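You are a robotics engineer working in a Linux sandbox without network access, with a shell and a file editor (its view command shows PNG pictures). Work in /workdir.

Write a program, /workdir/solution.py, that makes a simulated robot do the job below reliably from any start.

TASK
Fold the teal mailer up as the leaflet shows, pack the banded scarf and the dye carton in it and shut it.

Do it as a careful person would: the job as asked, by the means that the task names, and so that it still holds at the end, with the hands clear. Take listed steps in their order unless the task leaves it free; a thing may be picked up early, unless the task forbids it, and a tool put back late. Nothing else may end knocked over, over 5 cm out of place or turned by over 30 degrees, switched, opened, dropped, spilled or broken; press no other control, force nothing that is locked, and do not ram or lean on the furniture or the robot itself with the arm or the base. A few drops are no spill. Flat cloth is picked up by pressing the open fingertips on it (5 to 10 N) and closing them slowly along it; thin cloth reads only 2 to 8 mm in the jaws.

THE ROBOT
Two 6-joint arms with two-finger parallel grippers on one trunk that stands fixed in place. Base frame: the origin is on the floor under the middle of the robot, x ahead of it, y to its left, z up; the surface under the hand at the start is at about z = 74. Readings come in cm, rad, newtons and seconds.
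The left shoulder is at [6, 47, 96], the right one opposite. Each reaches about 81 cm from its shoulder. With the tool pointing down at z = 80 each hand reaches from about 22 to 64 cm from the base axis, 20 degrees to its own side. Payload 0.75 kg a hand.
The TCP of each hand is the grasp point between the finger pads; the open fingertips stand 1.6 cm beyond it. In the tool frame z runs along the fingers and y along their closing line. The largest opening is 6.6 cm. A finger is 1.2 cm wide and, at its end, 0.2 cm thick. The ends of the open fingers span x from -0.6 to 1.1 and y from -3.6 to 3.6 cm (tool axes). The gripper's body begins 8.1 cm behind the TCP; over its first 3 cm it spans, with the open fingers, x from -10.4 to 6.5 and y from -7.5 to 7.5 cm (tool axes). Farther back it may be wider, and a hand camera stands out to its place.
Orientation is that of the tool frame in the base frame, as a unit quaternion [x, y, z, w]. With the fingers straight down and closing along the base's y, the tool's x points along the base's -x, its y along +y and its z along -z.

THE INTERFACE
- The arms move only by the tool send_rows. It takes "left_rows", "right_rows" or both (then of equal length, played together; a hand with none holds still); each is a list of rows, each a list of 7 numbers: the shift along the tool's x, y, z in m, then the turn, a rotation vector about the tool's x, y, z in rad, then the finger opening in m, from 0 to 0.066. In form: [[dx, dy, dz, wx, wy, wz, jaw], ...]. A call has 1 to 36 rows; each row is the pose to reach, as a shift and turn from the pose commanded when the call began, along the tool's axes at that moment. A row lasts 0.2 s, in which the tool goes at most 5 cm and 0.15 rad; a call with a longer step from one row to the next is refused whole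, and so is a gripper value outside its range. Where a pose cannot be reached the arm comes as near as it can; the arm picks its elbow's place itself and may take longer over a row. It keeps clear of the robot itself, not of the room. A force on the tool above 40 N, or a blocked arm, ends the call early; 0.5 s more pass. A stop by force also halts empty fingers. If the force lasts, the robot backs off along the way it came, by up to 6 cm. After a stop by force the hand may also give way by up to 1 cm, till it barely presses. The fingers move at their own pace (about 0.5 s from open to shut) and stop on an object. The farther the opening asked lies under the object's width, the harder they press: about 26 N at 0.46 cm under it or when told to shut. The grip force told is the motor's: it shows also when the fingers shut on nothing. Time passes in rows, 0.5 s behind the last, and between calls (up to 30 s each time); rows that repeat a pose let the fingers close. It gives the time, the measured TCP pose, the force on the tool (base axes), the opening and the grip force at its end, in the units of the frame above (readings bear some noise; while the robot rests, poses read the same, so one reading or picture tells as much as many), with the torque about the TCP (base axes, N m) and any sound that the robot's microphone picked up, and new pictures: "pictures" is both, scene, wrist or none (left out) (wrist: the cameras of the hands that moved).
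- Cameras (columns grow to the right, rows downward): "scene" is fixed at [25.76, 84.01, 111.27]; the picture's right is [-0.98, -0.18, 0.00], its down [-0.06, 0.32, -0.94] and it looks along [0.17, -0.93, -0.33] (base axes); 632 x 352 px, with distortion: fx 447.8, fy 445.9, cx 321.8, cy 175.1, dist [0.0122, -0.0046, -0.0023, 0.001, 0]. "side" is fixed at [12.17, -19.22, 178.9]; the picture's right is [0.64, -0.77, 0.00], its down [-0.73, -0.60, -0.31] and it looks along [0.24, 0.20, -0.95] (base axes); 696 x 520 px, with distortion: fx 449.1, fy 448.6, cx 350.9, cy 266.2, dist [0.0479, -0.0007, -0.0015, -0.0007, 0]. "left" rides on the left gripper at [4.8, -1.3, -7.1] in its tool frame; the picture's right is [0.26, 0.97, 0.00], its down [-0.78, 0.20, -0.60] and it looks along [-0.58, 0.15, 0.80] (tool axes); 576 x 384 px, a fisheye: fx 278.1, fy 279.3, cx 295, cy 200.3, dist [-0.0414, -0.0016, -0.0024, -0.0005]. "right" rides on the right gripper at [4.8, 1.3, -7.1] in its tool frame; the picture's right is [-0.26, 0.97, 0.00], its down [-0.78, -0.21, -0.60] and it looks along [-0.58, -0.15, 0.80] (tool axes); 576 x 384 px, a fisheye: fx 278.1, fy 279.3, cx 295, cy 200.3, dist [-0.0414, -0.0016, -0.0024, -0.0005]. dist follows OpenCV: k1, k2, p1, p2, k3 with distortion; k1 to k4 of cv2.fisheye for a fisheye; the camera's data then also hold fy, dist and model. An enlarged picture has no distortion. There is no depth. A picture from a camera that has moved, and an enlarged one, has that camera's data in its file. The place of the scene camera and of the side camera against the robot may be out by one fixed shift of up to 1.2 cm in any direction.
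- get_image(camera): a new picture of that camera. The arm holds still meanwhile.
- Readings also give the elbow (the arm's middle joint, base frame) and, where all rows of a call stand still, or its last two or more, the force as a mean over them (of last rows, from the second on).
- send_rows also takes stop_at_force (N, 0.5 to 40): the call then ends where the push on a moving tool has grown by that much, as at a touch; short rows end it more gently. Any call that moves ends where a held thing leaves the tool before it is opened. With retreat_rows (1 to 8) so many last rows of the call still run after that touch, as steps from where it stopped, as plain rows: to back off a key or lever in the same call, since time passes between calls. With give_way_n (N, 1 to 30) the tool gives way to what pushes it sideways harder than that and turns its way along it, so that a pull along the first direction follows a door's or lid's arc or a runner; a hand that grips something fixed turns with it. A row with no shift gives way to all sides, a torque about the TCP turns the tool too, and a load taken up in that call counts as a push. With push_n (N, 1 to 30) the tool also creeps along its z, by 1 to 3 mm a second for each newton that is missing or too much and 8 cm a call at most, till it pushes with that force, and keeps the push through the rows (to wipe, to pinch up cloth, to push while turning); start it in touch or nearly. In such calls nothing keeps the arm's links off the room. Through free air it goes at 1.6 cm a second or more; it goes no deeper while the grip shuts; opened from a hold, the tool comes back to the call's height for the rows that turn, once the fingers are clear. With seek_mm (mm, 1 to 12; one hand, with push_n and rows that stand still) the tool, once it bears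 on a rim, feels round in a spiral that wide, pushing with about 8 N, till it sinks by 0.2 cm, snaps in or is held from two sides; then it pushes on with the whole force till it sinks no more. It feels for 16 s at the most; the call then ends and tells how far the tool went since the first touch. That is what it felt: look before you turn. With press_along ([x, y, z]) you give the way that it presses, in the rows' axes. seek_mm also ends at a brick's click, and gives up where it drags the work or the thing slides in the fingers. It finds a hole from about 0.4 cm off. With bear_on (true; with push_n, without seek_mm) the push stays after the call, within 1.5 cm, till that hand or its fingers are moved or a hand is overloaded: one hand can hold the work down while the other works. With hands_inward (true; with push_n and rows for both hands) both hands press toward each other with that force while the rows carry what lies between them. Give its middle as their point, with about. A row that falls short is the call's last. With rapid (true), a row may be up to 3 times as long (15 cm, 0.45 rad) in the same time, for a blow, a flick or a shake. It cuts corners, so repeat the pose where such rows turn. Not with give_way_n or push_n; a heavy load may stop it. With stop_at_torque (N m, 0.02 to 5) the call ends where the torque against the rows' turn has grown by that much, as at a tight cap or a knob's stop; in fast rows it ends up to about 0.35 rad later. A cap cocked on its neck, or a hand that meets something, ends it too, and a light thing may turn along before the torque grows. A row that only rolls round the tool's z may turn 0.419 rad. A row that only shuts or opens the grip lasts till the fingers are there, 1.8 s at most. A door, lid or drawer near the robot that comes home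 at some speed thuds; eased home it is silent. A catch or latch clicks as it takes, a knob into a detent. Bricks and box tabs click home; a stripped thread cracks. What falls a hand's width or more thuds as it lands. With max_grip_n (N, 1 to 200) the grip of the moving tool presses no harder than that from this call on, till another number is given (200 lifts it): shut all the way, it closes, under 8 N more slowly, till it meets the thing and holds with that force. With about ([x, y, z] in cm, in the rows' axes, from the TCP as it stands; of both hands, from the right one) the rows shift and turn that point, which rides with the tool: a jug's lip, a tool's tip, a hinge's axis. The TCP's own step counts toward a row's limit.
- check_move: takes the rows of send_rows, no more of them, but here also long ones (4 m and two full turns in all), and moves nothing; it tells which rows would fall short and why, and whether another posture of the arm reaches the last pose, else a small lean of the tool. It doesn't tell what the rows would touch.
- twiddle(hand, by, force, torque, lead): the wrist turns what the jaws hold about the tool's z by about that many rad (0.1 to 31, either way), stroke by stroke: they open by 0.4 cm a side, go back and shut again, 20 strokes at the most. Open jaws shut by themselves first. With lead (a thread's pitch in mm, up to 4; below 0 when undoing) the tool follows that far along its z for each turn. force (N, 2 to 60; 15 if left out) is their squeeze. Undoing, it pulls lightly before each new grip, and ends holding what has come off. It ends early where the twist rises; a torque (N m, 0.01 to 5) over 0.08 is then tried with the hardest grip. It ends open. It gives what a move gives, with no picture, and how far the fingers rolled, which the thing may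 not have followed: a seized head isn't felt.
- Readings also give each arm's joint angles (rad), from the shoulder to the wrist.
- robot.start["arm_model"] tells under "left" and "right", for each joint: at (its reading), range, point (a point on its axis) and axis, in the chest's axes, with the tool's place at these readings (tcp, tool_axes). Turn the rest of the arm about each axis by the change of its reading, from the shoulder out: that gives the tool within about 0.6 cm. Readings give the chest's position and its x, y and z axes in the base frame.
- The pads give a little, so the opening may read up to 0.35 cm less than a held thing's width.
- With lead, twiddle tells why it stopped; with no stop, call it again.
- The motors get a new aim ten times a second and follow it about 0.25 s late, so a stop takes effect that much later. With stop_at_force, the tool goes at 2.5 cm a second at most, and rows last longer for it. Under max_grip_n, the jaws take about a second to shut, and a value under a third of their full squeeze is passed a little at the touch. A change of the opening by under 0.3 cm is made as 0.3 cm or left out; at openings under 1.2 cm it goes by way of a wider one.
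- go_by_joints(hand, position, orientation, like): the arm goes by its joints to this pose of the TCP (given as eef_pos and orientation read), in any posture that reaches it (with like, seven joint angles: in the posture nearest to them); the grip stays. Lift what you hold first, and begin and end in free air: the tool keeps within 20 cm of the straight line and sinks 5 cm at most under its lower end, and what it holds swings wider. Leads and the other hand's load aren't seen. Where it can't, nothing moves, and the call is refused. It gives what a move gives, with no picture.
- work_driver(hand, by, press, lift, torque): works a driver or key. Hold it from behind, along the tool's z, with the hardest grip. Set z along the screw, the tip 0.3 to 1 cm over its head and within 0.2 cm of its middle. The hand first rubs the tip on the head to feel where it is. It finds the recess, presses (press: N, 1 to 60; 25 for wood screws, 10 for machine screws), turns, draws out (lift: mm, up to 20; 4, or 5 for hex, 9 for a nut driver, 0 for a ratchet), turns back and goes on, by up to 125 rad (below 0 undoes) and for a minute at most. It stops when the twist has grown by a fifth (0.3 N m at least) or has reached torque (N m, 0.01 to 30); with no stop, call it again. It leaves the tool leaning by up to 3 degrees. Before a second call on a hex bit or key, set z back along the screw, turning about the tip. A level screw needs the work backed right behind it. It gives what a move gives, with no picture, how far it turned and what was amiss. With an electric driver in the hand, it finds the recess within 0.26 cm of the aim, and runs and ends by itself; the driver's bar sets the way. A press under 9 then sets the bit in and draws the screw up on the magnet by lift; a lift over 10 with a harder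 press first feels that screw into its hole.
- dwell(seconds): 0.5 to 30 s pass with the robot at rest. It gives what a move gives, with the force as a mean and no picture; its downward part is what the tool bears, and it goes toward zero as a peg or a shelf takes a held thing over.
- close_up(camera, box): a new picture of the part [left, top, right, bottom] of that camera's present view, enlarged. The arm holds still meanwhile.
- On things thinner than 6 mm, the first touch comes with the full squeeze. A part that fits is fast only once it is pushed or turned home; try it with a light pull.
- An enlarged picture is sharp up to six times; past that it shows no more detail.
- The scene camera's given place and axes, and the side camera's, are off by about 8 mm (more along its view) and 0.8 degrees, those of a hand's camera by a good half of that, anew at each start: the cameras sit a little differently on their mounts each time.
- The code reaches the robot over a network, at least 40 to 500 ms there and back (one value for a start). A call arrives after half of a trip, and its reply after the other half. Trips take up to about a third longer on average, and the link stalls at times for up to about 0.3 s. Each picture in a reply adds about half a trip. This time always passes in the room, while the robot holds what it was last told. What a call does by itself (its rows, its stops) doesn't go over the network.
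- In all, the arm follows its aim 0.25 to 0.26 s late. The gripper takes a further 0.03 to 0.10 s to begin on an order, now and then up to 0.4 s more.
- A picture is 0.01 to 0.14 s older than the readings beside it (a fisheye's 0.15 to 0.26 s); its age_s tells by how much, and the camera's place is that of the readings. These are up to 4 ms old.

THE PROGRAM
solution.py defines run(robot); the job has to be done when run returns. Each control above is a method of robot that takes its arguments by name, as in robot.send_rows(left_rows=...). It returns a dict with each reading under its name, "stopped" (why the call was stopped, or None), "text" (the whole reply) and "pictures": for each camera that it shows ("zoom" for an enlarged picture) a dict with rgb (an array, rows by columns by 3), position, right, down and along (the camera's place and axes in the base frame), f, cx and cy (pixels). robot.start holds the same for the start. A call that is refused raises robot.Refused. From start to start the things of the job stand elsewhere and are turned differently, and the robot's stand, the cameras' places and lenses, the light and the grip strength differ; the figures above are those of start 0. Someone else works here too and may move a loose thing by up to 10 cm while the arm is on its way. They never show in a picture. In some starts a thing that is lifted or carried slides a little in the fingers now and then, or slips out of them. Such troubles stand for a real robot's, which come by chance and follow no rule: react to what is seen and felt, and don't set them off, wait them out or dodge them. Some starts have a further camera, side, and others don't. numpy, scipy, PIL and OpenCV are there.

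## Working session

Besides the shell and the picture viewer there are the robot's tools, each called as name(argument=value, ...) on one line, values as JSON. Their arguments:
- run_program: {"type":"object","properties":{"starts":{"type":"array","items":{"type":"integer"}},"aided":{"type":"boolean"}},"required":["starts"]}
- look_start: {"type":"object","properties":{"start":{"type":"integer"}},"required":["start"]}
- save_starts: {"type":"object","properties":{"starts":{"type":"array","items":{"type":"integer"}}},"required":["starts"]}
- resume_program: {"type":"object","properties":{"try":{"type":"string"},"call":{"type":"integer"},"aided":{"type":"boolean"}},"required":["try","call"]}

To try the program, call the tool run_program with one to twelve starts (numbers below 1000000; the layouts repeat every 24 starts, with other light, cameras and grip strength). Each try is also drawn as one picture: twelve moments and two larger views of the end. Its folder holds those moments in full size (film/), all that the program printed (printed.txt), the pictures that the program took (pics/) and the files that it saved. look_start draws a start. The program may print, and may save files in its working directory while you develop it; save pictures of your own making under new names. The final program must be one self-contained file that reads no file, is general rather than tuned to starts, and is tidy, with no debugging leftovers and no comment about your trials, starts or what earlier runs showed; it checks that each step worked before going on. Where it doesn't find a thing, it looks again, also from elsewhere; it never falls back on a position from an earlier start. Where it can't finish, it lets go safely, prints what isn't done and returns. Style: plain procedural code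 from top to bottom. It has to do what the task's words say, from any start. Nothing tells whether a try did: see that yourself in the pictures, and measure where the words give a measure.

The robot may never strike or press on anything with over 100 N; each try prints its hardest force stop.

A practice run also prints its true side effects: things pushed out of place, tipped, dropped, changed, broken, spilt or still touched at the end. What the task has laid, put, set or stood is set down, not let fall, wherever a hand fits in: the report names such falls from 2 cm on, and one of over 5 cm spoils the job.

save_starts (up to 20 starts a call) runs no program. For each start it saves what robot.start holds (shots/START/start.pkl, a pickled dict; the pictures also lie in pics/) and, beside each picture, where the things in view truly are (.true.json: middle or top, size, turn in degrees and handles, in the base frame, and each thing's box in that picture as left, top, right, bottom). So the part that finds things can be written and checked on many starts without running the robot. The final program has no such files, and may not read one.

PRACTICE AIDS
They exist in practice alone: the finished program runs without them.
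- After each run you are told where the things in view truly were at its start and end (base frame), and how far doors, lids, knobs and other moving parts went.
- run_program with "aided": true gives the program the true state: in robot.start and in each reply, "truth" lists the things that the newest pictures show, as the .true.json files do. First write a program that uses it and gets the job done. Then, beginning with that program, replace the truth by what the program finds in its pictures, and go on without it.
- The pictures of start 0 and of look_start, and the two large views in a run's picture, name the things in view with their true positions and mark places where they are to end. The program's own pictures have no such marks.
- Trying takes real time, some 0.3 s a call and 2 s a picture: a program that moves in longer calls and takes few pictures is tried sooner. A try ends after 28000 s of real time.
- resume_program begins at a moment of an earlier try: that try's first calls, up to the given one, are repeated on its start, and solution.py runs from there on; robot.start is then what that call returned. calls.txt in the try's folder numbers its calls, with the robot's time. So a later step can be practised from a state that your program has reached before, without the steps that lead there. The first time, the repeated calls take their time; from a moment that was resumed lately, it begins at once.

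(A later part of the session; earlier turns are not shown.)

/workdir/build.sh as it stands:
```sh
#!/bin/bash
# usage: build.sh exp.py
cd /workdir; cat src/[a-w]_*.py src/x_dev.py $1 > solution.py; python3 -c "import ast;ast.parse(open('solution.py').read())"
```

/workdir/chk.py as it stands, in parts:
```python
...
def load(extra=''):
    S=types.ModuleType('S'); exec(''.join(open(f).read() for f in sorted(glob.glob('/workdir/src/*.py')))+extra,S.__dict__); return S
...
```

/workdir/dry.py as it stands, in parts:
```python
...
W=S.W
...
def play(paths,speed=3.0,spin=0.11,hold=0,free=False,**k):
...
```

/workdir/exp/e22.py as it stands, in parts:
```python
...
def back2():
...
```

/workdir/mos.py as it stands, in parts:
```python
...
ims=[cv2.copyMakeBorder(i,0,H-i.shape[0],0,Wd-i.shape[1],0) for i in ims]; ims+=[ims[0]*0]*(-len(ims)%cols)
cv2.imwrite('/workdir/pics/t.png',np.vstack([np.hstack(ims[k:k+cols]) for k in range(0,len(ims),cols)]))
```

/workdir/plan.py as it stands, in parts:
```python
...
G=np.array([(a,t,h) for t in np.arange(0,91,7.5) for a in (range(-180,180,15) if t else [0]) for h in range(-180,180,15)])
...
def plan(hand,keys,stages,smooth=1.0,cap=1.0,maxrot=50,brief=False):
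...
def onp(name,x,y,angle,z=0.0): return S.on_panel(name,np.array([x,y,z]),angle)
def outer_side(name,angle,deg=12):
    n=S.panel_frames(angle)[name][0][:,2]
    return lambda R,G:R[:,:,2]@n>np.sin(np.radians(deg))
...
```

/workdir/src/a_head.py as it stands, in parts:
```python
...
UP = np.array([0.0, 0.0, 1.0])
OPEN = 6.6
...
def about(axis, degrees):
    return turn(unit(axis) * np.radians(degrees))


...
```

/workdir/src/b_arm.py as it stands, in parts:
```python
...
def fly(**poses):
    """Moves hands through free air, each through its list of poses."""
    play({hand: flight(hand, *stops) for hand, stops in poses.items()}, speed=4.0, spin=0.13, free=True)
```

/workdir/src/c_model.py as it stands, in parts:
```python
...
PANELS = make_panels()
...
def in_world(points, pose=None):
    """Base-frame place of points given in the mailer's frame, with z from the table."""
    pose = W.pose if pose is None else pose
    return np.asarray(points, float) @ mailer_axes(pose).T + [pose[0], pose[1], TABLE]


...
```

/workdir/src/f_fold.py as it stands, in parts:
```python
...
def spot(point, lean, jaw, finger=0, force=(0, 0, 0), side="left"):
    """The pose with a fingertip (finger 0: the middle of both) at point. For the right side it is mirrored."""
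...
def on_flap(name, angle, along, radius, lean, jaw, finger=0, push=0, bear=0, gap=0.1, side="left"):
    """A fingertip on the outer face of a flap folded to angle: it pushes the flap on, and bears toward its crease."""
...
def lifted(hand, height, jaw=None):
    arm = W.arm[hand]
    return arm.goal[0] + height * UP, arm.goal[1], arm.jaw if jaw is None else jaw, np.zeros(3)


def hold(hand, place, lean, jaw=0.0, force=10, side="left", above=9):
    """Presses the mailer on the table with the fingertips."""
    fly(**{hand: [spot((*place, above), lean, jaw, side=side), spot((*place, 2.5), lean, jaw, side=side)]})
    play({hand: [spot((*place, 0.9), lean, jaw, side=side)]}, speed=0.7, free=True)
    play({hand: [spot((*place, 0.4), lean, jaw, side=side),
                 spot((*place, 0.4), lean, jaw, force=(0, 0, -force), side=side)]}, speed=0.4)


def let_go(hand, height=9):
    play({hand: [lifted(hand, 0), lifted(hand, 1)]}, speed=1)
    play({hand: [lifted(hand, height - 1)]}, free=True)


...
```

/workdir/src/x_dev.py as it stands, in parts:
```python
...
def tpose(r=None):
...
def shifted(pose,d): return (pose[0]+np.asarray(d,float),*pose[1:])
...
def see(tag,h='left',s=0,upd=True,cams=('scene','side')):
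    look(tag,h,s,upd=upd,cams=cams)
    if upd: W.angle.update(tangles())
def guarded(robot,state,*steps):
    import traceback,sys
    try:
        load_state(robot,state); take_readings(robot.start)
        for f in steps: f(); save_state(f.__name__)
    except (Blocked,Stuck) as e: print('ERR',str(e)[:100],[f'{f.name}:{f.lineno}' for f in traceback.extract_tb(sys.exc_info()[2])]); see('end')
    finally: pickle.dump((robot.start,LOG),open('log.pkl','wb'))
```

```bash
cd /workdir; cat > p3.py <<'E'
from plan import *
ST=[(36.2,10,-90),(36.2,0,-90),(36.2,20,-90)]
A0=dict(front=84,back=84)
def keys(n,Y,s,angs,r=3.6,jaw=6.0):
    K=[]
    for a,j,rr in angs:
        ang={**A0,n:max(a,0)}; sg=1 if 'back' in n else -1
        p=onp(n,-9-rr,Y,{**A0,n:a},-0.15)
        K.append(dict(p=p,jaw=j,s=s,angle=ang,tag=str(a),skip=(n,) if a>10 else (),cons=lambda R,G,sg=sg,s=s:(R[:,1,1]*s*sg<-0.6)))
    return K
for hand in ('left',):
  print('back'); plan(hand,keys('left back ear',8.8,-1,[(-15,6,3.8),(30,6,3.8),(60,6,3.8),(90,6,3.6),(120,6,3.6),(140,5,3.6),(155,2.0,3.6)]),ST)
  print('front'); plan(hand,keys('left front ear',-8.8,1,[(-15,6,3.8),(30,6,3.8),(60,6,3.8),(90,6,3.6),(120,6,3.6),(140,5,3.6),(155,2.0,3.6)]),ST)
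E
time python3 p3.py
```

```text
back
  -15    p [-12.6   7.2   3.1] lean(15.0, 52.5, 30.0) slack 1.5 cam/li q456 [  92   46 -129] [ 100   38 -124] [  79   53 -131]
  30     p [-12.4   4.3   3.5] lean(15.0, 52.5, 30.0) slack 2.0 cam/table q456 [  97   45 -134] [ 106   38 -129] [  82   52 -136]
  60     p [-11.2   2.9   3.6] lean(15.0, 52.5, 30.0) slack 1.5 housing/lw q456 [ 101   45 -137] [ 111   37 -131] [  85   51 -138]
  90     p [-9.3  2.4  3.7] lean(30.0, 52.5, 30.0) slack 1.4 rail/lfe q456 [ 131   39 -162] [ 144   29 -161] [ 111   45 -162]
  120    p [-7.5  2.7  3.6] lean(30.0, 52.5, 30.0) slack 0.5 rail/lfe q456 [ 133   37 -161] [ 145   27 -160] [ 115   44 -162]
  140    p [-6.4  3.4  3.5] lean(30.0, 60.0, 60.0) slack 0.0 housing/lw q456 [ 141   50 -141] [ 154   40 -139] [ 122   55 -142]
  155    p [-5.9  4.2  3.5] lean(30.0, 60.0, 45.0) slack -0.5 f+/back q456 [ 143   47 -154] [ 155   37 -154] [ 125   54 -156]
front
  -15    p [-12.6  -7.2   3.1] lean(-15.0, 22.5, 0.0) slack 1.4 f+/lfe q456 [ 47  29 -95] [ 40  29 -73] [  46   32 -114]
  30     p [-12.4  -4.3   3.5] lean(-15.0, 15.0, 0.0) slack 4.1 rail/bench q456 [ 27  31 -74] [ 21  35 -56] [ 29  32 -94]
  60     p [-11.2  -2.9   3.6] lean(0.0, 7.5, 0.0) slack 4.8 rail/bench q456 [ 10  33 -54] [  7  41 -41] [ 13  30 -73]
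  90     p [-9.3 -2.4  3.7] lean(30.0, 7.5, 0.0) slack 4.3 f-/front q456 [  3  32 -45] [  1  41 -34] [  8  26 -63]
  120    p [-7.5 -2.7  3.6] lean(60.0, 7.5, 0.0) slack 3.5 rail/bench q456 [ -5  33 -33] [ -5  44 -26] [ -3  25 -47]
  140    p [-6.4 -3.4  3.5] lean(75.0, 7.5, 0.0) slack 3.2 rail/bench q456 [ -8  36 -29] [ -8  47 -23] [ -8  27 -40]
  155    p [-5.9 -4.2  3.5] lean(90.0, 15.0, 0.0) slack 1.3 f-/front q456 [-23  34 -13] [-19  46 -12] [-28  24 -17]
real	0m3.465s
user	0m4.074s
sys	0m0.215s
```

```bash
cd /workdir; cat > p3.py <<'E'
from plan import *
ST=[(36.2,10,-90),(36.2,0,-90),(36.2,20,-90)]
A0=dict(front=84,back=84); A0['left front ear']=90
def keys(n,Y,s,angs,cons=None):
    K=[]
    for a,j,rr in angs:
        ang={**A0,n:max(a,0)}
        p=onp(n,-9-rr,Y,{**A0,n:a},-0.15)
        K.append(dict(p=p,jaw=j,s=s,angle=ang,tag=str(a),skip=(n,) if a>10 else (),cons=outer_side(n,ang,-15)))
    return K
for fe in (90,0):
 A0['left front ear']=fe
 for s,j in ((0,0),(1,6.6),(-1,6.6)):
  print('back',fe,s); plan('left',keys('left back ear',9.3,s,[(a,j,3.8) for a in (-20,40,80,120,155)]),ST,cap=2)
E
time python3 p3.py
```

```text
back 90 0
  -20    p [-12.5   7.6   3.6] lean(0.0, 52.5, -90.0) slack 1.2 rail/lw q456 [ 77  53 129] [ 84  46 137] [ 66  60 125]
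  40     p [-12.1   3.8   4. ] lean(15.0, 52.5, -90.0) slack 2.3 rail/table q456 [104  45 100] [115  37 105] [87 51 99]
  80     p [-10.    2.4   4.2] lean(30.0, 52.5, -75.0) slack 2.4 rail/table q456 [139  40  88] [153  30  88] [118  47  87]
  120    p [-7.4  2.6  4.1] lean(30.0, 52.5, -75.0) slack 1.3 f-/lfe q456 [143  38  88] [156  27  88] [123  45  87]
  155    p [-5.7  4.2  4. ] lean(30.0, 60.0, -75.0) slack 0.1 cam/lw q456 [146  48  84] [159  37  85] [128  55  83]
back 90 1
  -20    p [-12.5   7.6   3.6] lean(0.0, 67.5, 45.0) slack 1.8 rail/table q456 [  88   66 -108] [  99   59 -104] [  74   72 -109]
  40     p [-12.1   3.8   4. ] lean(15.0, 67.5, 75.0) slack 2.3 rail/table q456 [ 113   61 -105] [ 128   53 -102] [  93   66 -105]
  80     p [-10.    2.4   4.2] lean(15.0, 67.5, 90.0) slack 2.7 rail/table q456 [117  60 -90] [131  51 -87] [ 98  65 -91]
  120    p [-7.4  2.6  4.1] lean(15.0, 67.5, 105.0) slack 1.9 housing/lw q456 [119  57 -73] [131  49 -69] [102  64 -74]
  155    p [-5.7  4.2  4. ] lean(15.0, 75.0, 90.0) slack 0.7 housing/lw q456 [124  66 -92] [136  57 -88] [106  72 -94]
back 90 -1
  -20    p [-12.5   7.6   3.6] lean(0.0, 60.0, -135.0) slack 1.2 cam/lw q456 [85 59 76] [94 51 82] [72 65 74]
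  40     p [-12.1   3.8   4. ] lean(15.0, 60.0, -120.0) slack 1.8 housing/table q456 [113  52  63] [126  44  66] [93 58 62]
  80     p [-10.    2.4   4.2] lean(15.0, 60.0, -120.0) slack 2.0 housing/table q456 [119  51  61] [131  42  65] [99 57 59]
  120    p [-7.4  2.6  4.1] lean(30.0, 60.0, -105.0) slack 2.0 housing/table q456 [151  47  53] [165  36  52] [131  55  52]
  155    p [-5.7  4.2  4. ] lean(30.0, 60.0, -105.0) slack 1.3 cam/lw q456 [151  44  55] [164  33  54] [133  52  54]
back 0 0
  -20    p [-12.5   7.6   3.6] lean(0.0, 60.0, 30.0) slack 1.9 rail/table q456 [  82   60 -117] [  91   53 -111] [  70   67 -119]
  40     p [-12.1   3.8   4. ] lean(0.0, 60.0, 30.0) slack 2.3 rail/table q456 [  86   59 -122] [  97   52 -117] [  72   65 -124]
  80     p [-10.    2.4   4.2] lean(15.0, 60.0, 30.0) slack 2.0 cam/table q456 [ 114   52 -148] [ 126   44 -144] [  95   58 -149]
  120    p [-7.4  2.6  4.1] lean(15.0, 60.0, 30.0) slack 1.4 housing/lw q456 [ 117   50 -147] [ 128   42 -142] [ 100   56 -149]
  155    p [-5.7  4.2  4. ] lean(30.0, 60.0, 45.0) slack 0.2 rail/lfe q456 [ 145   47 -155] [ 158   36 -154] [ 127   54 -156]
back 0 1
  -20    p [-12.5   7.6   3.6] lean(0.0, 67.5, 45.0) slack 1.8 rail/table q456 [  88   66 -108] [  99   59 -104] [  74   72 -109]
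  40     p [-12.1   3.8   4. ] lean(15.0, 67.5, 75.0) slack 2.3 rail/table q456 [ 113   61 -105] [ 128   53 -102] [  93   66 -105]
  80     p [-10.    2.4   4.2] lean(15.0, 67.5, 90.0) slack 2.4 cam/lfe q456 [117  60 -90] [131  51 -87] [ 98  65 -91]
  120    p [-7.4  2.6  4.1] lean(15.0, 67.5, 105.0) slack 1.9 housing/lw q456 [119  57 -73] [131  49 -69] [102  64 -74]
  155    p [-5.7  4.2  4. ] lean(30.0, 75.0, 120.0) slack 0.7 rail/lfe q456 [147  66 -84] [161  56 -83] [128  72 -86]
back 0 -1
  -20    p [-12.5   7.6   3.6] lean(-15.0, 60.0, -150.0) slack 1.4 cam/lw q456 [68 68 81] [76 62 88] [58 75 77]
  40     p [-12.1   3.8   4. ] lean(0.0, 67.5, -120.0) slack 1.8 rail/table q456 [92 65 82] [104  59  86] [76 71 81]
  80     p [-10.    2.4   4.2] lean(15.0, 67.5, -105.0) slack 2.0 rail/table q456 [120  61  72] [134  53  75] [99 66 70]
  120    p [-7.4  2.6  4.1] lean(30.0, 60.0, -90.0) slack 1.6 housing/lfe q456 [149  45  70] [163  35  68] [129  53  69]
  155    p [-5.7  4.2  4. ] lean(30.0, 75.0, -60.0) slack 0.2 housing/lfe q456 [149  66  95] [163  56  96] [129  73  93]
real	0m17.573s
user	0m19.557s
sys	0m0.732s
```

```bash
cd /workdir; cat > exp/e23.py <<'E'
def back_ear(h):
    n='left back ear'
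    def at_(a,r,L,push=0): return on_flap(n,a,9.3,r,L,0,push=push,side=h)
    P=[(-22,3.8,(0,55,-90)),(40,3.8,(12,55,-90)),(80,3.8,(25,55,-82)),(120,3.8,(30,55,-78)),(145,3.8,(30,58,-78)),(167,3.8,(30,58,-78))]
    fly(**{h:[spot((-20,4,9),(0,55,-90),0,side=h),at_(-15,7.5,P[0][2]),at_(*P[0])]})
    play({h:[at_(*p,1) for p in P[1:3]]},speed=1); see('be',h,upd=False)
    play({h:[at_(*p,1) for p in P[3:]]},speed=1,hold=10); see('be',h,upd=False)
    play({h:[at_(*p) for p in P[4:1:-1]]+[spot((-13,1.5,5.5),P[1][2],0,side=h),spot((-16,0,9),P[0][2],0,side=h)]},speed=1.5); W.angle[n.replace('left',h)]=90; see('be',h)
def front_ear(h):
    n='left front ear'; L=(0,10,0)
    def at_(a,r,jaw,push=0,L=L): return on_flap(n,a,-8.8,r,L,jaw,1,push=push,side=h)
    fly(**{h:[shifted(at_(-28,3.8,6.0),7*UP),at_(-28,3.8,6.0)]})
    play({h:[at_(a,3.7,6.0,1,L) for a,L in ((0,L),(30,L),(60,L),(90,(45,8,0)),(120,(90,6,0)))]},speed=1); see('fe',h,1,upd=False)
    play({h:[at_(140,3.6,4,1,(90,6,0)),at_(158,3.6,1.6,0,(90,6,0))]},speed=0.6,hold=10); see('fe',h,1,upd=False)
    play({h:[at_(a,3.7,j,0,(90,6,0)) for a,j in ((140,4),(110,5),(75,5))]},speed=1.2)
    play({h:[lifted(h,7)]},free=True); W.angle[n.replace('left',h)]=90; see('fe',h)
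def lbe(): back_ear('left')
def lfe(): front_ear('left')
def swap():
    let_go('right',12); see('free')
    fly(left=[spot((-18,0,12),(-150,27,30),OPEN,side='right')][:0]+[spot((18,0,12),(-150,27,30),OPEN,side='right')])
    hold('left',(18,0),(-150,27,30),OPEN,9,side='right'); see('held')
def rbe(): back_ear('right')
def rfe(): front_ear('right')
def run(robot): guarded(robot,'/workdir/runs/038_start7/back2.state',lbe,lfe,swap,rbe,rfe)
E
./build.sh exp/e23.py; python3 dry.py
```

```text
guarded:635 lbe:654 back_ear:642 :: l f+/lbe 0.1, l f-/lbe 0.0
guarded:635 lfe:655 front_ear:649 :: l f-/bench 0.3
guarded:635 lfe:655 front_ear:650 :: l f-/bench 1.1
guarded:635 rbe:660 back_ear:642 :: r f+/rbe -0.1, r f-/rbe -0.1
guarded:635 rfe:661 front_ear:649 :: r f-/rfe 0.2
time 89
```

```bash
cd /workdir; python3 - <<'E'
s=open('exp/e23.py').read()
s=s.replace("P=[(-22,3.8,","P=[(-30,4.3,").replace("at_(-15,7.5,P[0][2])","at_(-18,7.5,P[0][2])")
s=s.replace("[shifted(at_(-28,3.8,6.0),7*UP),at_(-28,3.8,6.0)]","[shifted(at_(-30,4.0,2.0),7*UP),at_(-30,4.0,2.0)]")
s=s.replace("[at_(a,3.7,6.0,1,L) for a,L in ((0,L),(30,L),(60,L),(90,(45,8,0)),(120,(90,6,0)))]","[at_(a,3.7,j,1,L) for a,j,L in ((0,3,L),(30,4.5,L),(60,6,L),(90,6,(45,8,0)),(120,6,(90,6,0)))]")
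open('exp/e23.py','w').write(s)
E
./build.sh exp/e23.py; python3 dry.py
```

```text
time 89
```

resume_program(try="038_start7", call=104, aided=true)

```text
start 7: the program ran to its end; ended at 196 s after 8 calls; force stops 1, the hardest at 40 N; side effects: order box left back ear is still touched; picture: runs/039_start7/film.png
truly, at the start (base frame, cm): teal mailer middle [35.8, 9.8, 74.1], turned -86.0 degrees; banded scarf middle [40.0, -25.9, 75.8], turned 88.0 degrees; teal mailer inside top [36.2, 9.9, 74.3], turned -86.0 degrees; dye carton middle [49.9, -26.9, 75.8], turned 79.0 degrees; teal mailer left outer wall middle [34.9, 22.3, 74.1], turned to -0.0 degrees (shut 90.0, open 0.0); teal mailer left back ear middle [43.6, 21.9, 74.1], turned to 0.0 degrees (shut 90.0, open 0.0); teal mailer back wall middle [44.6, 10.5, 74.1], turned to -0.0 degrees (shut 90.0, open 0.0); teal mailer left wall top middle [34.6, 25.8, 74.1], turned to 0.0 degrees (shut 90.0, open 0.0); teal mailer left front ear middle [26.3, 20.6, 74.1], turned to -0.0 degrees (shut 90.0, open 0.0); teal mailer front wall middle [27.1, 9.2, 74.1], turned to 0.0 degrees (shut 90.0, open 0.0); teal mailer left inner wall middle [34.4, 29.2, 74.1], turned to 0.0 degrees (shut 90.0, open 0.0); teal mailer left lid wing middle [52.5, 21.6, 74.1], turned to 0.0 degrees (shut 90.0, open 0.0); teal mailer lid middle [53.2, 11.1, 74.1], turned to -0.0 degrees (shut 90.0, open 0.0); goods board middle [45.0, -26.4, 74.4], turned 84.0 degrees; teal mailer right back ear middle [45.3, -1.0, 74.1], turned to 0.0 degrees (shut 90.0, open 0.0); teal mailer right outer wall middle [36.7, -2.6, 74.1], turned to -0.0 degrees (shut 90.0, open 0.0)
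truly, at the end (base frame, cm): teal mailer middle [35.4, 9.3, 74.2], turned -82.0 degrees; banded scarf middle [40.0, -25.9, 75.8], turned 88.0 degrees; teal mailer inside top [35.8, 9.3, 74.3], turned -82.0 degrees; dye carton middle [49.9, -26.9, 75.8], turned 79.0 degrees; teal mailer right inner wall middle [38.0, -10.0, 74.1], turned to 0.1 degrees (shut 90.0, open 0.0); teal mailer left back ear middle [38.1, 21.0, 77.1], turned to 22.7 degrees (shut 90.0, open 0.0); teal mailer right wall top middle [37.6, -6.6, 74.1], turned to -0.1 degrees (shut 90.0, open 0.0); teal mailer left lid wing middle [38.1, 20.2, 85.9], turned to 0.8 degrees (shut 90.0, open 0.0); teal mailer right outer wall middle [37.1, -3.1, 74.2], turned to 0.2 degrees (shut 90.0, open 0.0); teal mailer left outer wall middle [33.7, 21.6, 74.2], turned to -0.6 degrees (shut 90.0, open 0.0); teal mailer left wall top middle [33.2, 25.1, 74.2], turned to 1.3 degrees (shut 90.0, open 0.0); teal mailer right back ear middle [42.4, -1.4, 77.2], turned to -5.6 degrees (shut 90.0, open 0.0); teal mailer right front ear middle [30.8, -3.0, 77.1], turned to -4.1 degrees (shut 90.0, open 0.0); teal mailer left inner wall middle [32.7, 28.5, 74.3], turned to 1.2 degrees (shut 90.0, open 0.0); teal mailer left front ear middle [27.8, 19.8, 77.2], turned to -1.3 degrees (shut 90.0, open 0.0); teal mailer back wall middle [40.6, 10.0, 77.3], turned to 97.0 degrees (shut 90.0, open 0.0)
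truly, parts that move: teal mailer left outer wall turns from 90 (shut) to 0 (open) degrees: -0 at the start, -14.8 to 0.1 on the way, -0.6 at the end; teal mailer left back ear turns from 90 (shut) to 0 (open) degrees: 0 at the start, -19.1 to 29.3 on the way, 22.7 at the end; teal mailer back wall turns from 90 (shut) to 0 (open) degrees: -0 at the start, -0 to 113.6 on the way, 97 at the end; teal mailer left wall top turns from 90 (shut) to 0 (open) degrees: 0 at the start, 0 to 6.3 on the way, 1.3 at the end; teal mailer left front ear turns from 90 (shut) to 0 (open) degrees: -0 at the start, -17.6 to 13.2 on the way, -1.3 at the end; teal mailer front wall turns from 90 (shut) to 0 (open) degrees: 0 at the start, 0 to 144.2 on the way, 83.1 at the end; teal mailer left inner wall turns from 90 (shut) to 0 (open) degrees: 0 at the start, 0 to 4.7 on the way, 1.2 at the end; teal mailer left lid wing turns from 90 (shut) to 0 (open) degrees: 0 at the start, -0.8 to 0.8 on the way, 0.8 at the end
  TEXT taken
[194] be gf 26.0 l:tip [-10.7   3.7   4.9] F [-7. 12. -5.] g 0.0 back=118 front=83 lbe=29 li=5 lo=-15 lt=6 rbe=-5 rfe=-4 ro=4 | M [-0.  -0.1] yaw 0 tilt 4  
  TEXT stopped in row 3 (left hand): the force on the tool passed its limit at 40 N (the readings are from after the stop); the commanded pose is now the measured one
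ERR stopped in row 3 (left hand): the force on the tool passed its limit at 40 N (the readings are from  ['guarded:635', 'lbe:654', 'back_ear:644', 'play:199']
[196] end gf 0.2 l:tip [-10.4   4.8   5.2] F [2. 4. 2.] g 0.0 back=97 front=82 lbe=23 rbe=-6 rfe=-4 | M [ 0.6 -0.8] yaw 3 STOP stopped in row 3 (left hand): the force on the tool passed its limit at 40 N (the readings
```

```bash
cd /workdir; cat > p3.py <<'E'
from plan import *
ST=[(36.2,10,-90),(36.2,0,-90),(36.2,20,-90)]
A0=dict(front=84,back=84)
def keys(n,Y,s,angs,hc=None):
    K=[]
    for a,j,rr in angs:
        ang={**A0,n:max(a,0)}
        p=onp(n,-9-rr,Y,{**A0,n:a},-0.2)
        K.append(dict(p=p,jaw=j,s=s,angle=ang,tag=str(a),both=(j==0),cons=lambda R,G:(G[:,1]>20)&hc(R,G)))
    return K
for s,j,hc in ((0,0,lambda R,G:G[:,2]<0),(0,0,lambda R,G:G[:,2]>=0),(-1,6.6,lambda R,G:(R[:,1,1]<-0.3)|(G[:,0]>10))):
  print('back',s); plan('left',keys('left back ear',7.3,s,[(a,j,4.5) for a in (-15,15,45,80,120,155)],hc),ST,cap=1.5)
A0['left back ear']=90
for s,j,hc in ((0,0,lambda R,G:G[:,2]<0),(0,0,lambda R,G:G[:,2]>=0),(1,6.6,lambda R,G:G[:,1]>0),(-1,6.6,lambda R,G:G[:,1]>0)):
  print('front',s); plan('left',keys('left front ear',-7.3,s,[(a,j,4.5) for a in (-15,15,45,80,120,155)],hc),ST,cap=1.5)
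E
time python3 p3.py
```

```text
back 0
  -15    p [-13.3   7.3   1.6] lean(15.0, 45.0, -120.0) slack 1.0 housing/table q456 [91 38 83] [97 30 91] [79 45 79]
  15     p [-13.4   5.    1.9] lean(15.0, 45.0, -105.0) slack 1.8 rail/table q456 [96 38 93] [103  30 101] [81 44 90]
  45     p [-12.4   2.9   2.1] lean(15.0, 45.0, -90.0) slack 2.0 rail/table q456 [101  37 104] [109  29 113] [ 86  43 102]
  80     p [-10.1   1.5   2.2] lean(15.0, 45.0, -75.0) slack 1.6 cam/lw q456 [107  35 118] [113  27 128] [ 92  42 114]
  120    p [-7.1  1.8  2.2] lean(15.0, 52.5, -75.0) slack 0.5 rail/li q456 [118  42 110] [126  33 116] [102  49 106]
  155    p [-5.1  3.6  2. ] lean(30.0, 45.0, -60.0) slack -0.5 rail/lfe q456 [138  25 112] [144  14 116] [124  34 109]
back 0
  -15    p [-13.3   7.3   1.6] lean(0.0, 45.0, 45.0) slack 1.4 rail/lw q456 [ 71  47 -90] [ 74  41 -80] [ 61  54 -95]
  15     p [-13.4   5.    1.9] lean(0.0, 45.0, 60.0) slack 1.8 rail/lw q456 [ 74  46 -78] [ 78  40 -69] [ 63  52 -84]
  45     p [-12.4   2.9   2.1] lean(0.0, 45.0, 75.0) slack 1.6 rail/lw q456 [ 77  44 -66] [ 82  38 -56] [ 66  51 -71]
  80     p [-10.1   1.5   2.2] lean(15.0, 45.0, 90.0) slack 1.2 housing/lw q456 [105  35 -75] [110  27 -65] [ 90  42 -79]
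  120    p [-7.1  1.8  2.2] lean(0.0, 52.5, 90.0) slack 0.1 housing/lw q456 [ 91  48 -59] [ 97  41 -49] [ 79  54 -64]
  155    p [-5.1  3.6  2. ] lean(15.0, 52.5, 105.0) slack -0.4 housing/lw q456 [114  40 -65] [120  31 -56] [101  47 -69]
back -1
  -15    p [-13.3   7.3   1.6] lean(0.0, 60.0, -120.0) slack 0.8 f+/lw q456 [85 59 90] [95 52 95] [72 65 87]
  15     p [-13.4   5.    1.9] lean(15.0, 52.5, -105.0) slack 1.4 cam/lw q456 [105  44  86] [115  36  91] [88 51 84]
  45     p [-12.4   2.9   2.1] lean(15.0, 52.5, -105.0) slack 1.8 cam/lw q456 [110  43  83] [121  35  88] [92 50 81]
  80     p [-10.1   1.5   2.2] lean(15.0, 60.0, -90.0) slack 1.4 rail/li q456 [119  52  90] [131  43  94] [100  57  88]
  120    p [-7.1  1.8  2.2] lean(15.0, 67.5, -75.0) slack 0.5 rail/li q456 [124  59 102] [136  51 106] [105  65 100]
  155    p [-5.1  3.6  2. ] lean(30.0, 67.5, -60.0) slack -0.3 housing/lfe q456 [150  56  97] [163  45  97] [132  64  95]
front 0
  -15    p [-13.3  -7.3   1.6] lean(-15.0, 45.0, -75.0) slack 1.5 rail/table q456 [ 77  46 144] [ 86  42 154] [ 61  51 138]
  15     p [-13.4  -5.    1.9] lean(-15.0, 45.0, -75.0) slack 1.8 rail/table q456 [ 73  48 148] [ 80  43 158] [ 58  53 142]
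  45     p [-12.4  -2.9   2.1] lean(0.0, 45.0, -75.0) slack 2.0 rail/table q456 [ 90  42 131] [ 98  35 141] [ 73  48 127]
  80     p [-10.1  -1.5   2.2] lean(0.0, 45.0, -75.0) slack 2.1 rail/table q456 [ 89  41 136] [ 94  34 147] [ 75  47 131]
  120    p [-7.1 -1.8  2.2] lean(0.0, 45.0, -75.0) slack 1.6 f+/lfe q456 [ 92  39 139] [ 94  32 152] [ 81  45 131]
  155    p [-5.1 -3.6  2. ] lean(-15.0, 45.0, -90.0) slack 0.1 cam/lbe q456 [ 77  45 144] [ 77  40 158] [ 68  49 134]
front 0
  -15    p [-13.3  -7.3   1.6] lean(15.0, 45.0, 120.0) slack 1.9 rail/table q456 [125  41 -68] [138  33 -61] [ 99  45 -71]
  15     p [-13.4  -5.    1.9] lean(15.0, 45.0, 120.0) slack 2.1 rail/table q456 [118  40 -63] [131  32 -56] [ 94  44 -65]
  45     p [-12.4  -2.9   2.1] lean(15.0, 45.0, 120.0) slack 2.4 rail/table q456 [114  38 -57] [125  30 -50] [ 93  43 -59]
  80     p [-10.1  -1.5   2.2] lean(15.0, 45.0, 120.0) slack 2.5 rail/table q456 [113  36 -52] [120  27 -44] [ 96  42 -56]
  120    p [-7.1 -1.8  2.2] lean(15.0, 45.0, 120.0) slack 1.3 f-/lfe q456 [117  33 -51] [121  24 -41] [102  40 -56]
  155    p [-5.1 -3.6  2. ] lean(-15.0, 45.0, 120.0) slack -0.1 f+/lfe q456 [76 45 -6] [76 41  8] [ 68  50 -15]
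front 1
  -15    p [-13.3  -7.3   1.6] lean(-60.0, 45.0, 0.0) slack 1.5 f+/lfe q456 [ 39  68 -91] [ 45  68 -80] [  29   69 -101]
  15     p [-13.4  -5.    1.9] lean(-45.0, 37.5, 0.0) slack 2.7 f+/lfe q456 [ 44  56 -98] [ 47  55 -86] [  35   58 -109]
  45     p [-12.4  -2.9   2.1] lean(-30.0, 37.5, 0.0) slack 1.5 f+/lfe q456 [  53   49 -109] [ 56  47 -96] [  44   53 -119]
  80     p [-10.1  -1.5   2.2] lean(-15.0, 37.5, 0.0) slack 1.7 rail/lw q456 [  66   41 -120] [  66   37 -105] [  57   46 -131]
  120    p [-7.1 -1.8  2.2] lean(0.0, 37.5, 0.0) slack 1.8 f+/lbe q456 [  88   30 -137] [  82   25 -117] [  80   36 -148]
  155    p [-5.1 -3.6  2. ] lean(0.0, 37.5, 0.0) slack 1.9 f+/lfe q456 [  94   28 -138] [  84   22 -116] [  88   35 -151]
front -1
  -15    p [-13.3  -7.3   1.6] lean(-60.0, 45.0, -165.0) slack 1.5 f-/lfe q456 [ 39  68 104] [ 45  68 115] [29 69 95]
  15     p [-13.4  -5.    1.9] lean(-45.0, 37.5, -165.0) slack 2.9 f-/lfe q456 [44 56 97] [ 47  55 109] [35 58 86]
  45     p [-12.4  -2.9   2.1] lean(-30.0, 30.0, -165.0) slack 1.5 f-/lfe q456 [46 44 95] [ 46  43 110] [40 47 83]
  80     p [-10.1  -1.5   2.2] lean(0.0, 30.0, -165.0) slack 1.6 f-/lfe q456 [69 27 75] [59 24 98] [66 32 60]
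  120    p [-7.1 -1.8  2.2] lean(0.0, 30.0, -165.0) slack 1.6 f-/lbe q456 [69 25 81] [ 54  23 107] [69 30 63]
  155    p [-5.1 -3.6  2. ] lean(0.0, 30.0, -165.0) slack 2.5 rail/front q456 [72 23 81] [ 54  22 111] [76 28 61]
real	0m18.482s
user	0m20.234s
sys	0m0.584s
```

```bash
cd /workdir; cat > p3.py <<'E'
from plan import *
ST=[(36.2,10,-90),(36.2,0,-90),(36.2,20,-90)]
A0=dict(front=84,back=84)
def keys(n,P):
    K=[]
    for a,Y,rr in P:
        w=n.split()[1]; ang={**A0,n:max(a,0),w:84 if a<100 else 78 if a<130 else 70}
        p=onp(n,-9-rr,Y,{**ang,n:a},-0.2)
        K.append(dict(p=p,jaw=0,s=0,angle=ang,tag=str(a),both=True,cons=lambda R,G:(G[:,1]>10)&hc(R,G)))
    return K
hc=lambda R,G:G[:,2]<0
plan('left',keys('left back ear',[(-15,7.3,4.5),(15,7.3,4.5),(45,7.3,4.5),(80,7.3,4.5),(120,8,4.3),(158,8.5,4.3)]),ST,cap=1.5)
A0['left back ear']=90
for hc in (lambda R,G:G[:,2]<0,lambda R,G:G[:,2]>=0):
  plan('left',keys('left front ear',[(-15,-7.3,4.5),(15,-7.3,4.5),(45,-7.3,4.5),(80,-7.3,4.5),(120,-8,4.3),(158,-8.5,4.3)]),ST,cap=1.5)
E
time python3 p3.py
```

```text
  -15    p [-13.3   7.3   1.6] lean(15.0, 45.0, -120.0) slack 1.0 housing/table q456 [91 38 83] [97 30 91] [79 45 79]
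  15     p [-13.4   5.    1.9] lean(15.0, 45.0, -105.0) slack 1.8 rail/table q456 [96 38 93] [103  30 101] [81 44 90]
  45     p [-12.4   2.9   2.1] lean(15.0, 45.0, -90.0) slack 2.0 rail/table q456 [101  37 104] [109  29 113] [ 86  43 102]
  80     p [-10.1   1.5   2.2] lean(15.0, 45.0, -90.0) slack 1.3 cam/lw q456 [107  35 103] [113  27 112] [92 42 99]
  120    p [-7.2  2.3  3.3] lean(30.0, 45.0, -75.0) slack 1.4 rail/lfe q456 [137  27  96] [147  16  98] [120  35  95]
  158    p [-5.1  4.8  3.5] lean(30.0, 45.0, -60.0) slack 0.8 cam/lw q456 [130  23 119] [133  13 127] [117  32 116]
  -15    p [-13.3  -7.3   1.6] lean(-15.0, 45.0, -135.0) slack 1.5 rail/table q456 [77 46 83] [86 42 93] [60 51 78]
  15     p [-13.4  -5.    1.9] lean(0.0, 45.0, -135.0) slack 1.3 housing/table q456 [93 42 65] [104  36  74] [74 47 62]
  45     p [-12.4  -2.9   2.1] lean(0.0, 45.0, -135.0) slack 1.5 housing/table q456 [90 42 71] [98 36 80] [73 48 67]
  80     p [-10.1  -1.5   2.2] lean(0.0, 45.0, -135.0) slack 1.7 housing/table q456 [89 41 76] [94 34 87] [75 47 70]
  120    p [-7.2 -2.3  3.3] lean(0.0, 45.0, -135.0) slack 2.7 housing/table q456 [92 39 79] [94 32 92] [80 45 72]
  158    p [-5.1 -4.8  3.5] lean(-15.0, 45.0, -135.0) slack 1.5 f+/lfe q456 [77 44 99] [ 77  40 113] [68 50 90]
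  -15    p [-13.3  -7.3   1.6] lean(15.0, 45.0, 120.0) slack 1.9 rail/table q456 [125  41 -68] [138  33 -61] [ 99  45 -71]
  15     p [-13.4  -5.    1.9] lean(15.0, 45.0, 120.0) slack 2.1 rail/table q456 [118  40 -63] [131  32 -56] [ 94  44 -65]
  45     p [-12.4  -2.9   2.1] lean(15.0, 45.0, 120.0) slack 2.4 rail/table q456 [114  38 -57] [125  30 -50] [ 93  43 -59]
  80     p [-10.1  -1.5   2.2] lean(15.0, 45.0, 120.0) slack 2.5 rail/table q456 [113  36 -52] [120  27 -44] [ 96  42 -56]
  120    p [-7.2 -2.3  3.3] lean(0.0, 45.0, 120.0) slack 1.7 housing/lw q456 [ 90  39 -24] [ 92  32 -11] [ 79  45 -32]
  158    p [-5.1 -4.8  3.5] lean(-15.0, 52.5, 120.0) slack 1.5 housing/lw q456 [ 83  52 -14] [87 46 -3] [ 71  57 -21]
real	0m7.617s
user	0m8.771s
sys	0m0.225s
```

```bash
cd /workdir; cat > exp/e23.py <<'E'
EAR={'back':[(-22,7.3,4.6,(15,45,-110)),(15,7.3,4.5,(15,45,-105)),(45,7.3,4.5,(15,45,-90)),(80,7.3,4.5,(15,45,-88)),(120,8,4.3,(27,45,-77)),(150,8.4,4.2,(30,45,-68)),(170,8.6,4.2,(30,45,-62))],
     'front':[(-22,-7.3,4.6,(0,45,-128)),(15,-7.3,4.5,(0,45,-128)),(45,-7.3,4.5,(0,45,-128)),(80,-7.3,4.5,(0,45,-130)),(120,-8,4.3,(-3,45,-132)),(150,-8.4,4.2,(-12,45,-132)),(170,-8.6,4.2,(-15,45,-132))]}
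def fold_ear(h,wall):
    n=f'left {wall} ear'; P=EAR[wall]
    def at_(a,Y,r,L,push=0): return on_flap(n,a,Y,r,L,0,push=push,gap=0.2,side=h)
    out=at_(-14,P[0][1],7.5,P[0][3])
    fly(**{h:[spot((-18,P[0][1]*0.6,8),P[0][3],0,side=h),shifted(out,1.5*UP),out]})
    play({h:[at_(*P[0])]},speed=1,free=True)
    for part in (P[1:2],P[2:3],P[3:4],P[4:5]):
        play({h:[at_(*p,1) for p in part]},speed=1); see('e',h,upd=False)
    play({h:[at_(*p,1) for p in P[5:]]},speed=1,hold=10); see('e',h,upd=False)
    play({h:[at_(*p) for p in P[5:2:-1]]+[spot((-13,P[0][1]*0.2,5),P[2][3],0,side=h),spot((-16,0,9),P[2][3],0,side=h)]},speed=1.5); W.angle[n.replace('left',h)]=90; see('e',h)
def lbe(): fold_ear('left','back')
def lfe(): fold_ear('left','front')
def swap():
    let_go('right',12); see('free')
    hold('left',(18,0),(-150,27,30),OPEN,9,side='right'); see('held')
def rbe(): fold_ear('right','back')
def rfe(): fold_ear('right','front')
def run(robot): guarded(robot,'/workdir/runs/038_start7/back2.state',lbe,lfe,swap,rbe,rfe)
E
./build.sh exp/e23.py; python3 dry.py
```

```text
guarded:635 lbe:650 fold_ear:645 :: l f+/lbe -0.1
guarded:635 lfe:651 fold_ear:644 :: l housing/bench 0.0
guarded:635 lfe:651 fold_ear:645 :: l housing/bench 0.0
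guarded:635 lfe:651 fold_ear:647 :: l housing/bench 0.0
guarded:635 lfe:651 fold_ear:647 :: l housing/bench 1.6
guarded:635 rbe:655 fold_ear:645 :: r f-/rbe -0.1
guarded:635 rbe:655 fold_ear:647 :: r q5 10.3
guarded:635 rbe:655 fold_ear:648 right UNREACHABLE
ERR a pose is out of the arm's reach ['guarded:635', 'rbe:655', 'fold_ear:648', 'play:23', 'motor_rows:171']
time 63
```

```bash
cd /workdir; cat st0.py; python3 - <<'E'
import json,glob,numpy as np,cv2,pickle
from chk import *
S=load()
im=np.full((4*250,6*270,3),255,'u1')
for s in range(24):
    T={}
    for f in glob.glob(f'shots/{s}/pics/*.true.json'):
        for t in json.load(open(f))['things']: T[t['name'].replace('teal mailer ','')]=t
    ox,oy=(s%6)*270,(s//6)*250
    pr=lambda P:np.round(np.c_[ox+135-2.6*np.asarray(P)[:,1],oy+255-2.8*np.asarray(P)[:,0]]).astype('i4')
    r={'truth':[dict(t,name=n) if n=='teal mailer' else t for n,t in T.items()]}
    pose=S.tpose(r)
    for n,p in S.PANELS.items(): cv2.polylines(im,[pr(S.in_world(np.c_[p[3],np.zeros(len(p[3]))],pose))],True,(150,130,0))
    for n,t in T.items():
        if n in('goods board','banded scarf','dye carton') or 'leaflet' in n:
            c=np.array(t.get('centre',t.get('top'))); sz=t['size']; P=np.array([[1,1,0],[1,-1,0],[-1,-1,0],[-1,1,0]])*[sz[0]/2,sz[1]/2,0]@S.about(S.UP,t['yaw']).T+c
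            cv2.polylines(im,[pr(P)],True,(0,0,200) if 'board' in n else (0,0,0))
    cv2.line(im,tuple(pr([[18,-50]])[0]),tuple(pr([[18,50]])[0]),(128,128,128)); cv2.line(im,tuple(pr([[10,0]])[0]),tuple(pr([[80,0]])[0]),(200,200,200))
    cv2.putText(im,f'{s} {pose[0]:.0f},{pose[1]:.0f},{np.degrees(pose[2]):.0f}',(ox+5,oy+240),0,0.45,(0,0,0))
cv2.imwrite('pics/t.png',im)
E
```

```text
from chk import *
import json
S=load()
B=[]
for i in range(24):
    T={}
    for f in glob.glob(f'shots/{i}/pics/*.true.json'):
        d=json.load(open(f)); d=d if isinstance(d,list) else d.get('things',d)
        for t in d: T[t['name']]=t
    B.append(T)
print(B[0]['goods board'], B[0]['banded scarf'], B[0]['dye carton'], [k for k in B[0] if 'mailer' not in k])
def rect(t):
    c=np.array(t['centre'][:2]); a=np.radians(t['yaw']); s=t['size']; R=np.array([[np.cos(a),-np.sin(a)],[np.sin(a),np.cos(a)]])
    return (np.array([[-1,-1],[1,-1],[1,1],[-1,1]])*s[:2]/2@R.T+c).astype('f4')
for x0,yaw in ((34,-90),(38,-90),(34,-100),(38,-100),(34,-110),(38,-110)):
    o=[]
    for T in B:
        if 'goods board' not in T: o.append(-99); continue
        r=rect(T['goods board']); y=25
        while y>-5:
            P=S.in_world(S.FLAT_POINTS[::4],np.array([x0,y,np.radians(yaw)]))[:,:2]
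            if max(cv2.pointPolygonTest(r,tuple(map(float,p)),True) for p in P)>-1.5: break
            y-=0.5
        o.append(y+.5)
    print(x0,yaw,sorted(o)[::-1])
pickle.dump(B,open('truth0.pkl','wb'))
```

View /workdir/pics/t.png

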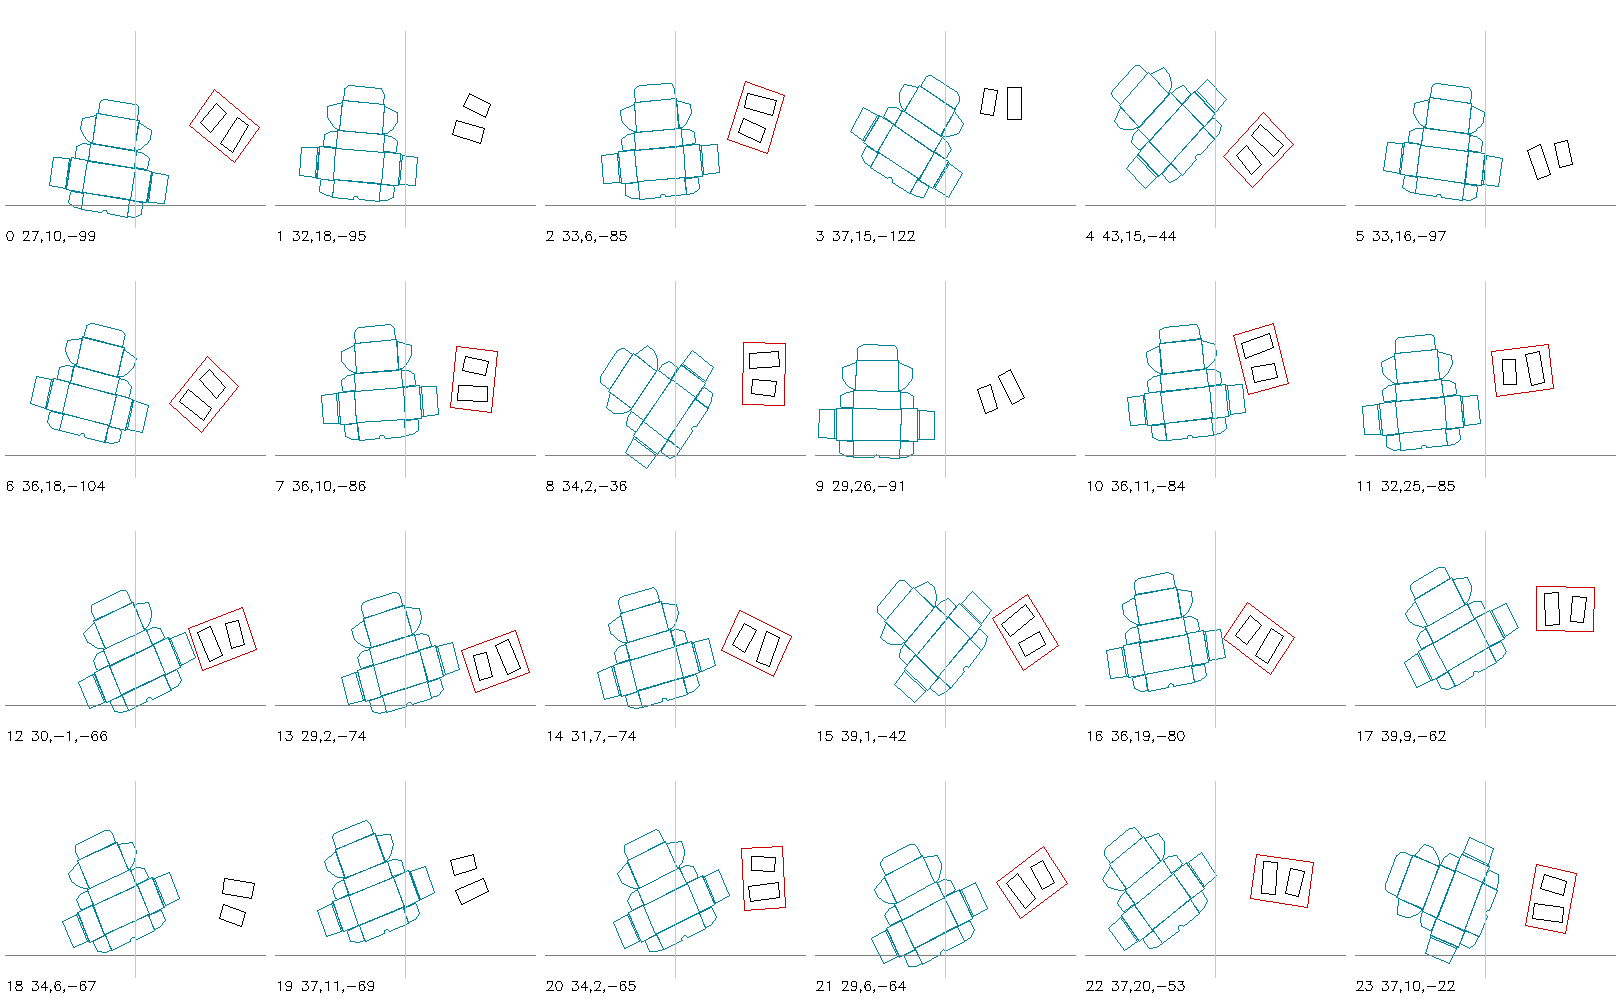

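```bash
cd /workdir; cat > p3.py <<'E'
from plan import *
ST=[(35,14,-90),(35,0,-85),(35,-10,-95),(35,-16,-90)]
A0=dict(front=84,back=84)
def keys(n,P):
    K=[]
    for a,Y,rr in P:
        w=n.split()[1]; ang={**A0,n:max(a,0),w:84 if a<100 else 78 if a<130 else 70}
        p=onp(n,-9-rr,Y,{**ang,n:a},-0.2)
        K.append(dict(p=p,jaw=0,s=0,angle=ang,tag=str(a),both=True,cons=lambda R,G:(G[:,1]>10)&hc(R,G)))
    return K
for hc in (lambda R,G:G[:,2]<0,lambda R,G:G[:,2]>=0):
  plan('left',keys('left back ear',[(-15,7.3,4.5),(15,7.3,4.5),(45,7.3,4.5),(80,7.3,4.5),(120,8,4.3),(158,8.5,4.3)]),ST,cap=1.5)
A0['left back ear']=90
for hc in (lambda R,G:G[:,2]<0,lambda R,G:G[:,2]>=0):
  plan('left',keys('left front ear',[(-15,-7.3,4.5),(15,-7.3,4.5),(45,-7.3,4.5),(80,-7.3,4.5),(120,-8,4.3),(158,-8.5,4.3)]),ST,cap=1.5)
E
time python3 p3.py
```

```text
  -15    p [-13.3   7.3   1.6] lean(15.0, 45.0, -120.0) slack 1.0 housing/table q456 [89 40 78] [113  28  80] [ 82  27 113] [ 80  19 125]
  15     p [-13.4   5.    1.9] lean(15.0, 45.0, -105.0) slack 1.8 rail/table q456 [93 40 89] [120  28  90] [ 89  26 122] [ 88  18 133]
  45     p [-12.4   2.9   2.1] lean(15.0, 45.0, -105.0) slack 1.8 cam/lw q456 [98 40 85] [127  27  87] [ 94  24 119] [ 92  16 131]
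  80     p [-10.1   1.5   2.2] lean(15.0, 45.0, -105.0) slack 1.1 cam/lw q456 [105  38  83] [131  25  86] [ 95  22 121] [ 88  14 138]
  120    p [-7.2  2.3  3.3] lean(15.0, 52.5, -120.0) slack 0.6 cam/lw q456 [112  45  63] [139  32  65] [110  26  93] [112  16 100]
  158    p [-5.1  4.8  3.5] lean(15.0, 52.5, -135.0) slack -0.2 housing/li q456 [109  43  55] [132  29  57] [99 25 90] [ 92  16 105]
  -15    p [-13.3   7.3   1.6] lean(15.0, 52.5, 45.0) slack 1.0 cam/li q456 [  95   48 -125] [ 123   37 -126] [ 99  32 -99] [107  24 -97]
  15     p [-13.4   5.    1.9] lean(15.0, 52.5, 45.0) slack 1.3 cam/li q456 [  97   48 -129] [ 128   38 -130] [ 106   32 -105] [ 115   23 -104]
  45     p [-12.4   2.9   2.1] lean(15.0, 52.5, 45.0) slack 1.5 cam/li q456 [ 102   48 -132] [ 134   38 -133] [ 111   31 -109] [ 121   22 -108]
  80     p [-10.1   1.5   2.2] lean(15.0, 52.5, 30.0) slack 1.1 cam/li q456 [ 109   47 -149] [ 139   36 -149] [ 114   28 -124] [ 122   19 -122]
  120    p [-7.2  2.3  3.3] lean(15.0, 52.5, 30.0) slack 1.2 rail/lw q456 [ 111   44 -145] [ 137   31 -143] [ 107   25 -114] [ 108   16 -105]
  158    p [-5.1  4.8  3.5] lean(15.0, 60.0, 45.0) slack 0.4 housing/lw q456 [ 113   52 -132] [ 139   39 -131] [ 116   31 -107] [ 121   21 -104]
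  -15    p [-13.3  -7.3   1.6] lean(-15.0, 45.0, -150.0) slack -0.0 f-/lfe q456 [73 47 63] [99 38 72] [78 41 95] [ 81  34 105]
  15     p [-13.4  -5.    1.9] lean(-15.0, 45.0, -150.0) slack 1.3 housing/table q456 [69 49 68] [93 39 77] [74 43 98] [ 76  36 108]
  45     p [-12.4  -2.9   2.1] lean(-15.0, 45.0, -150.0) slack 1.5 housing/table q456 [67 50 72] [88 40 82] [ 69  44 103] [ 71  38 113]
  80     p [-10.1  -1.5   2.2] lean(0.0, 45.0, -135.0) slack 1.7 housing/table q456 [87 43 70] [109  31  79] [ 82  32 106] [ 79  25 120]
  120    p [-7.2 -2.3  3.3] lean(0.0, 45.0, -135.0) slack 2.7 housing/table q456 [90 41 74] [107  28  85] [ 78  30 114] [ 71  24 131]
  158    p [-5.1 -4.8  3.5] lean(-15.0, 45.0, -135.0) slack 1.5 f+/lfe q456 [76 46 93] [ 87  35 110] [ 66  41 131] [ 61  37 146]
  -15    p [-13.3  -7.3   1.6] lean(-15.0, 45.0, 120.0) slack 1.7 housing/table q456 [ 73  48 -26] [ 98  38 -17] [77 41  6] [80 34 16]
  15     p [-13.4  -5.    1.9] lean(-15.0, 45.0, 105.0) slack 2.1 rail/table q456 [ 68  49 -36] [ 92  39 -27] [72 43 -5] [75 36  4]
  45     p [-12.4  -2.9   2.1] lean(-15.0, 45.0, 105.0) slack 1.5 rail/lw q456 [ 67  50 -32] [ 86  40 -22] [68 45 -1] [70 38 10]
  80     p [-10.1  -1.5   2.2] lean(0.0, 45.0, 105.0) slack 2.5 rail/table q456 [ 85  43 -48] [107  31 -39] [ 80  33 -12] [77 26  1]
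  120    p [-7.2 -2.3  3.3] lean(0.0, 45.0, 120.0) slack 1.7 housing/lw q456 [ 89  41 -30] [106  28 -19] [77 31 10] [69 25 27]
  158    p [-5.1 -4.8  3.5] lean(-15.0, 52.5, 120.0) slack 1.5 housing/lw q456 [ 81  53 -20] [97 42 -8] [78 45 14] [77 39 25]
real	0m4.947s
user	0m5.333s
sys	0m0.207s
```

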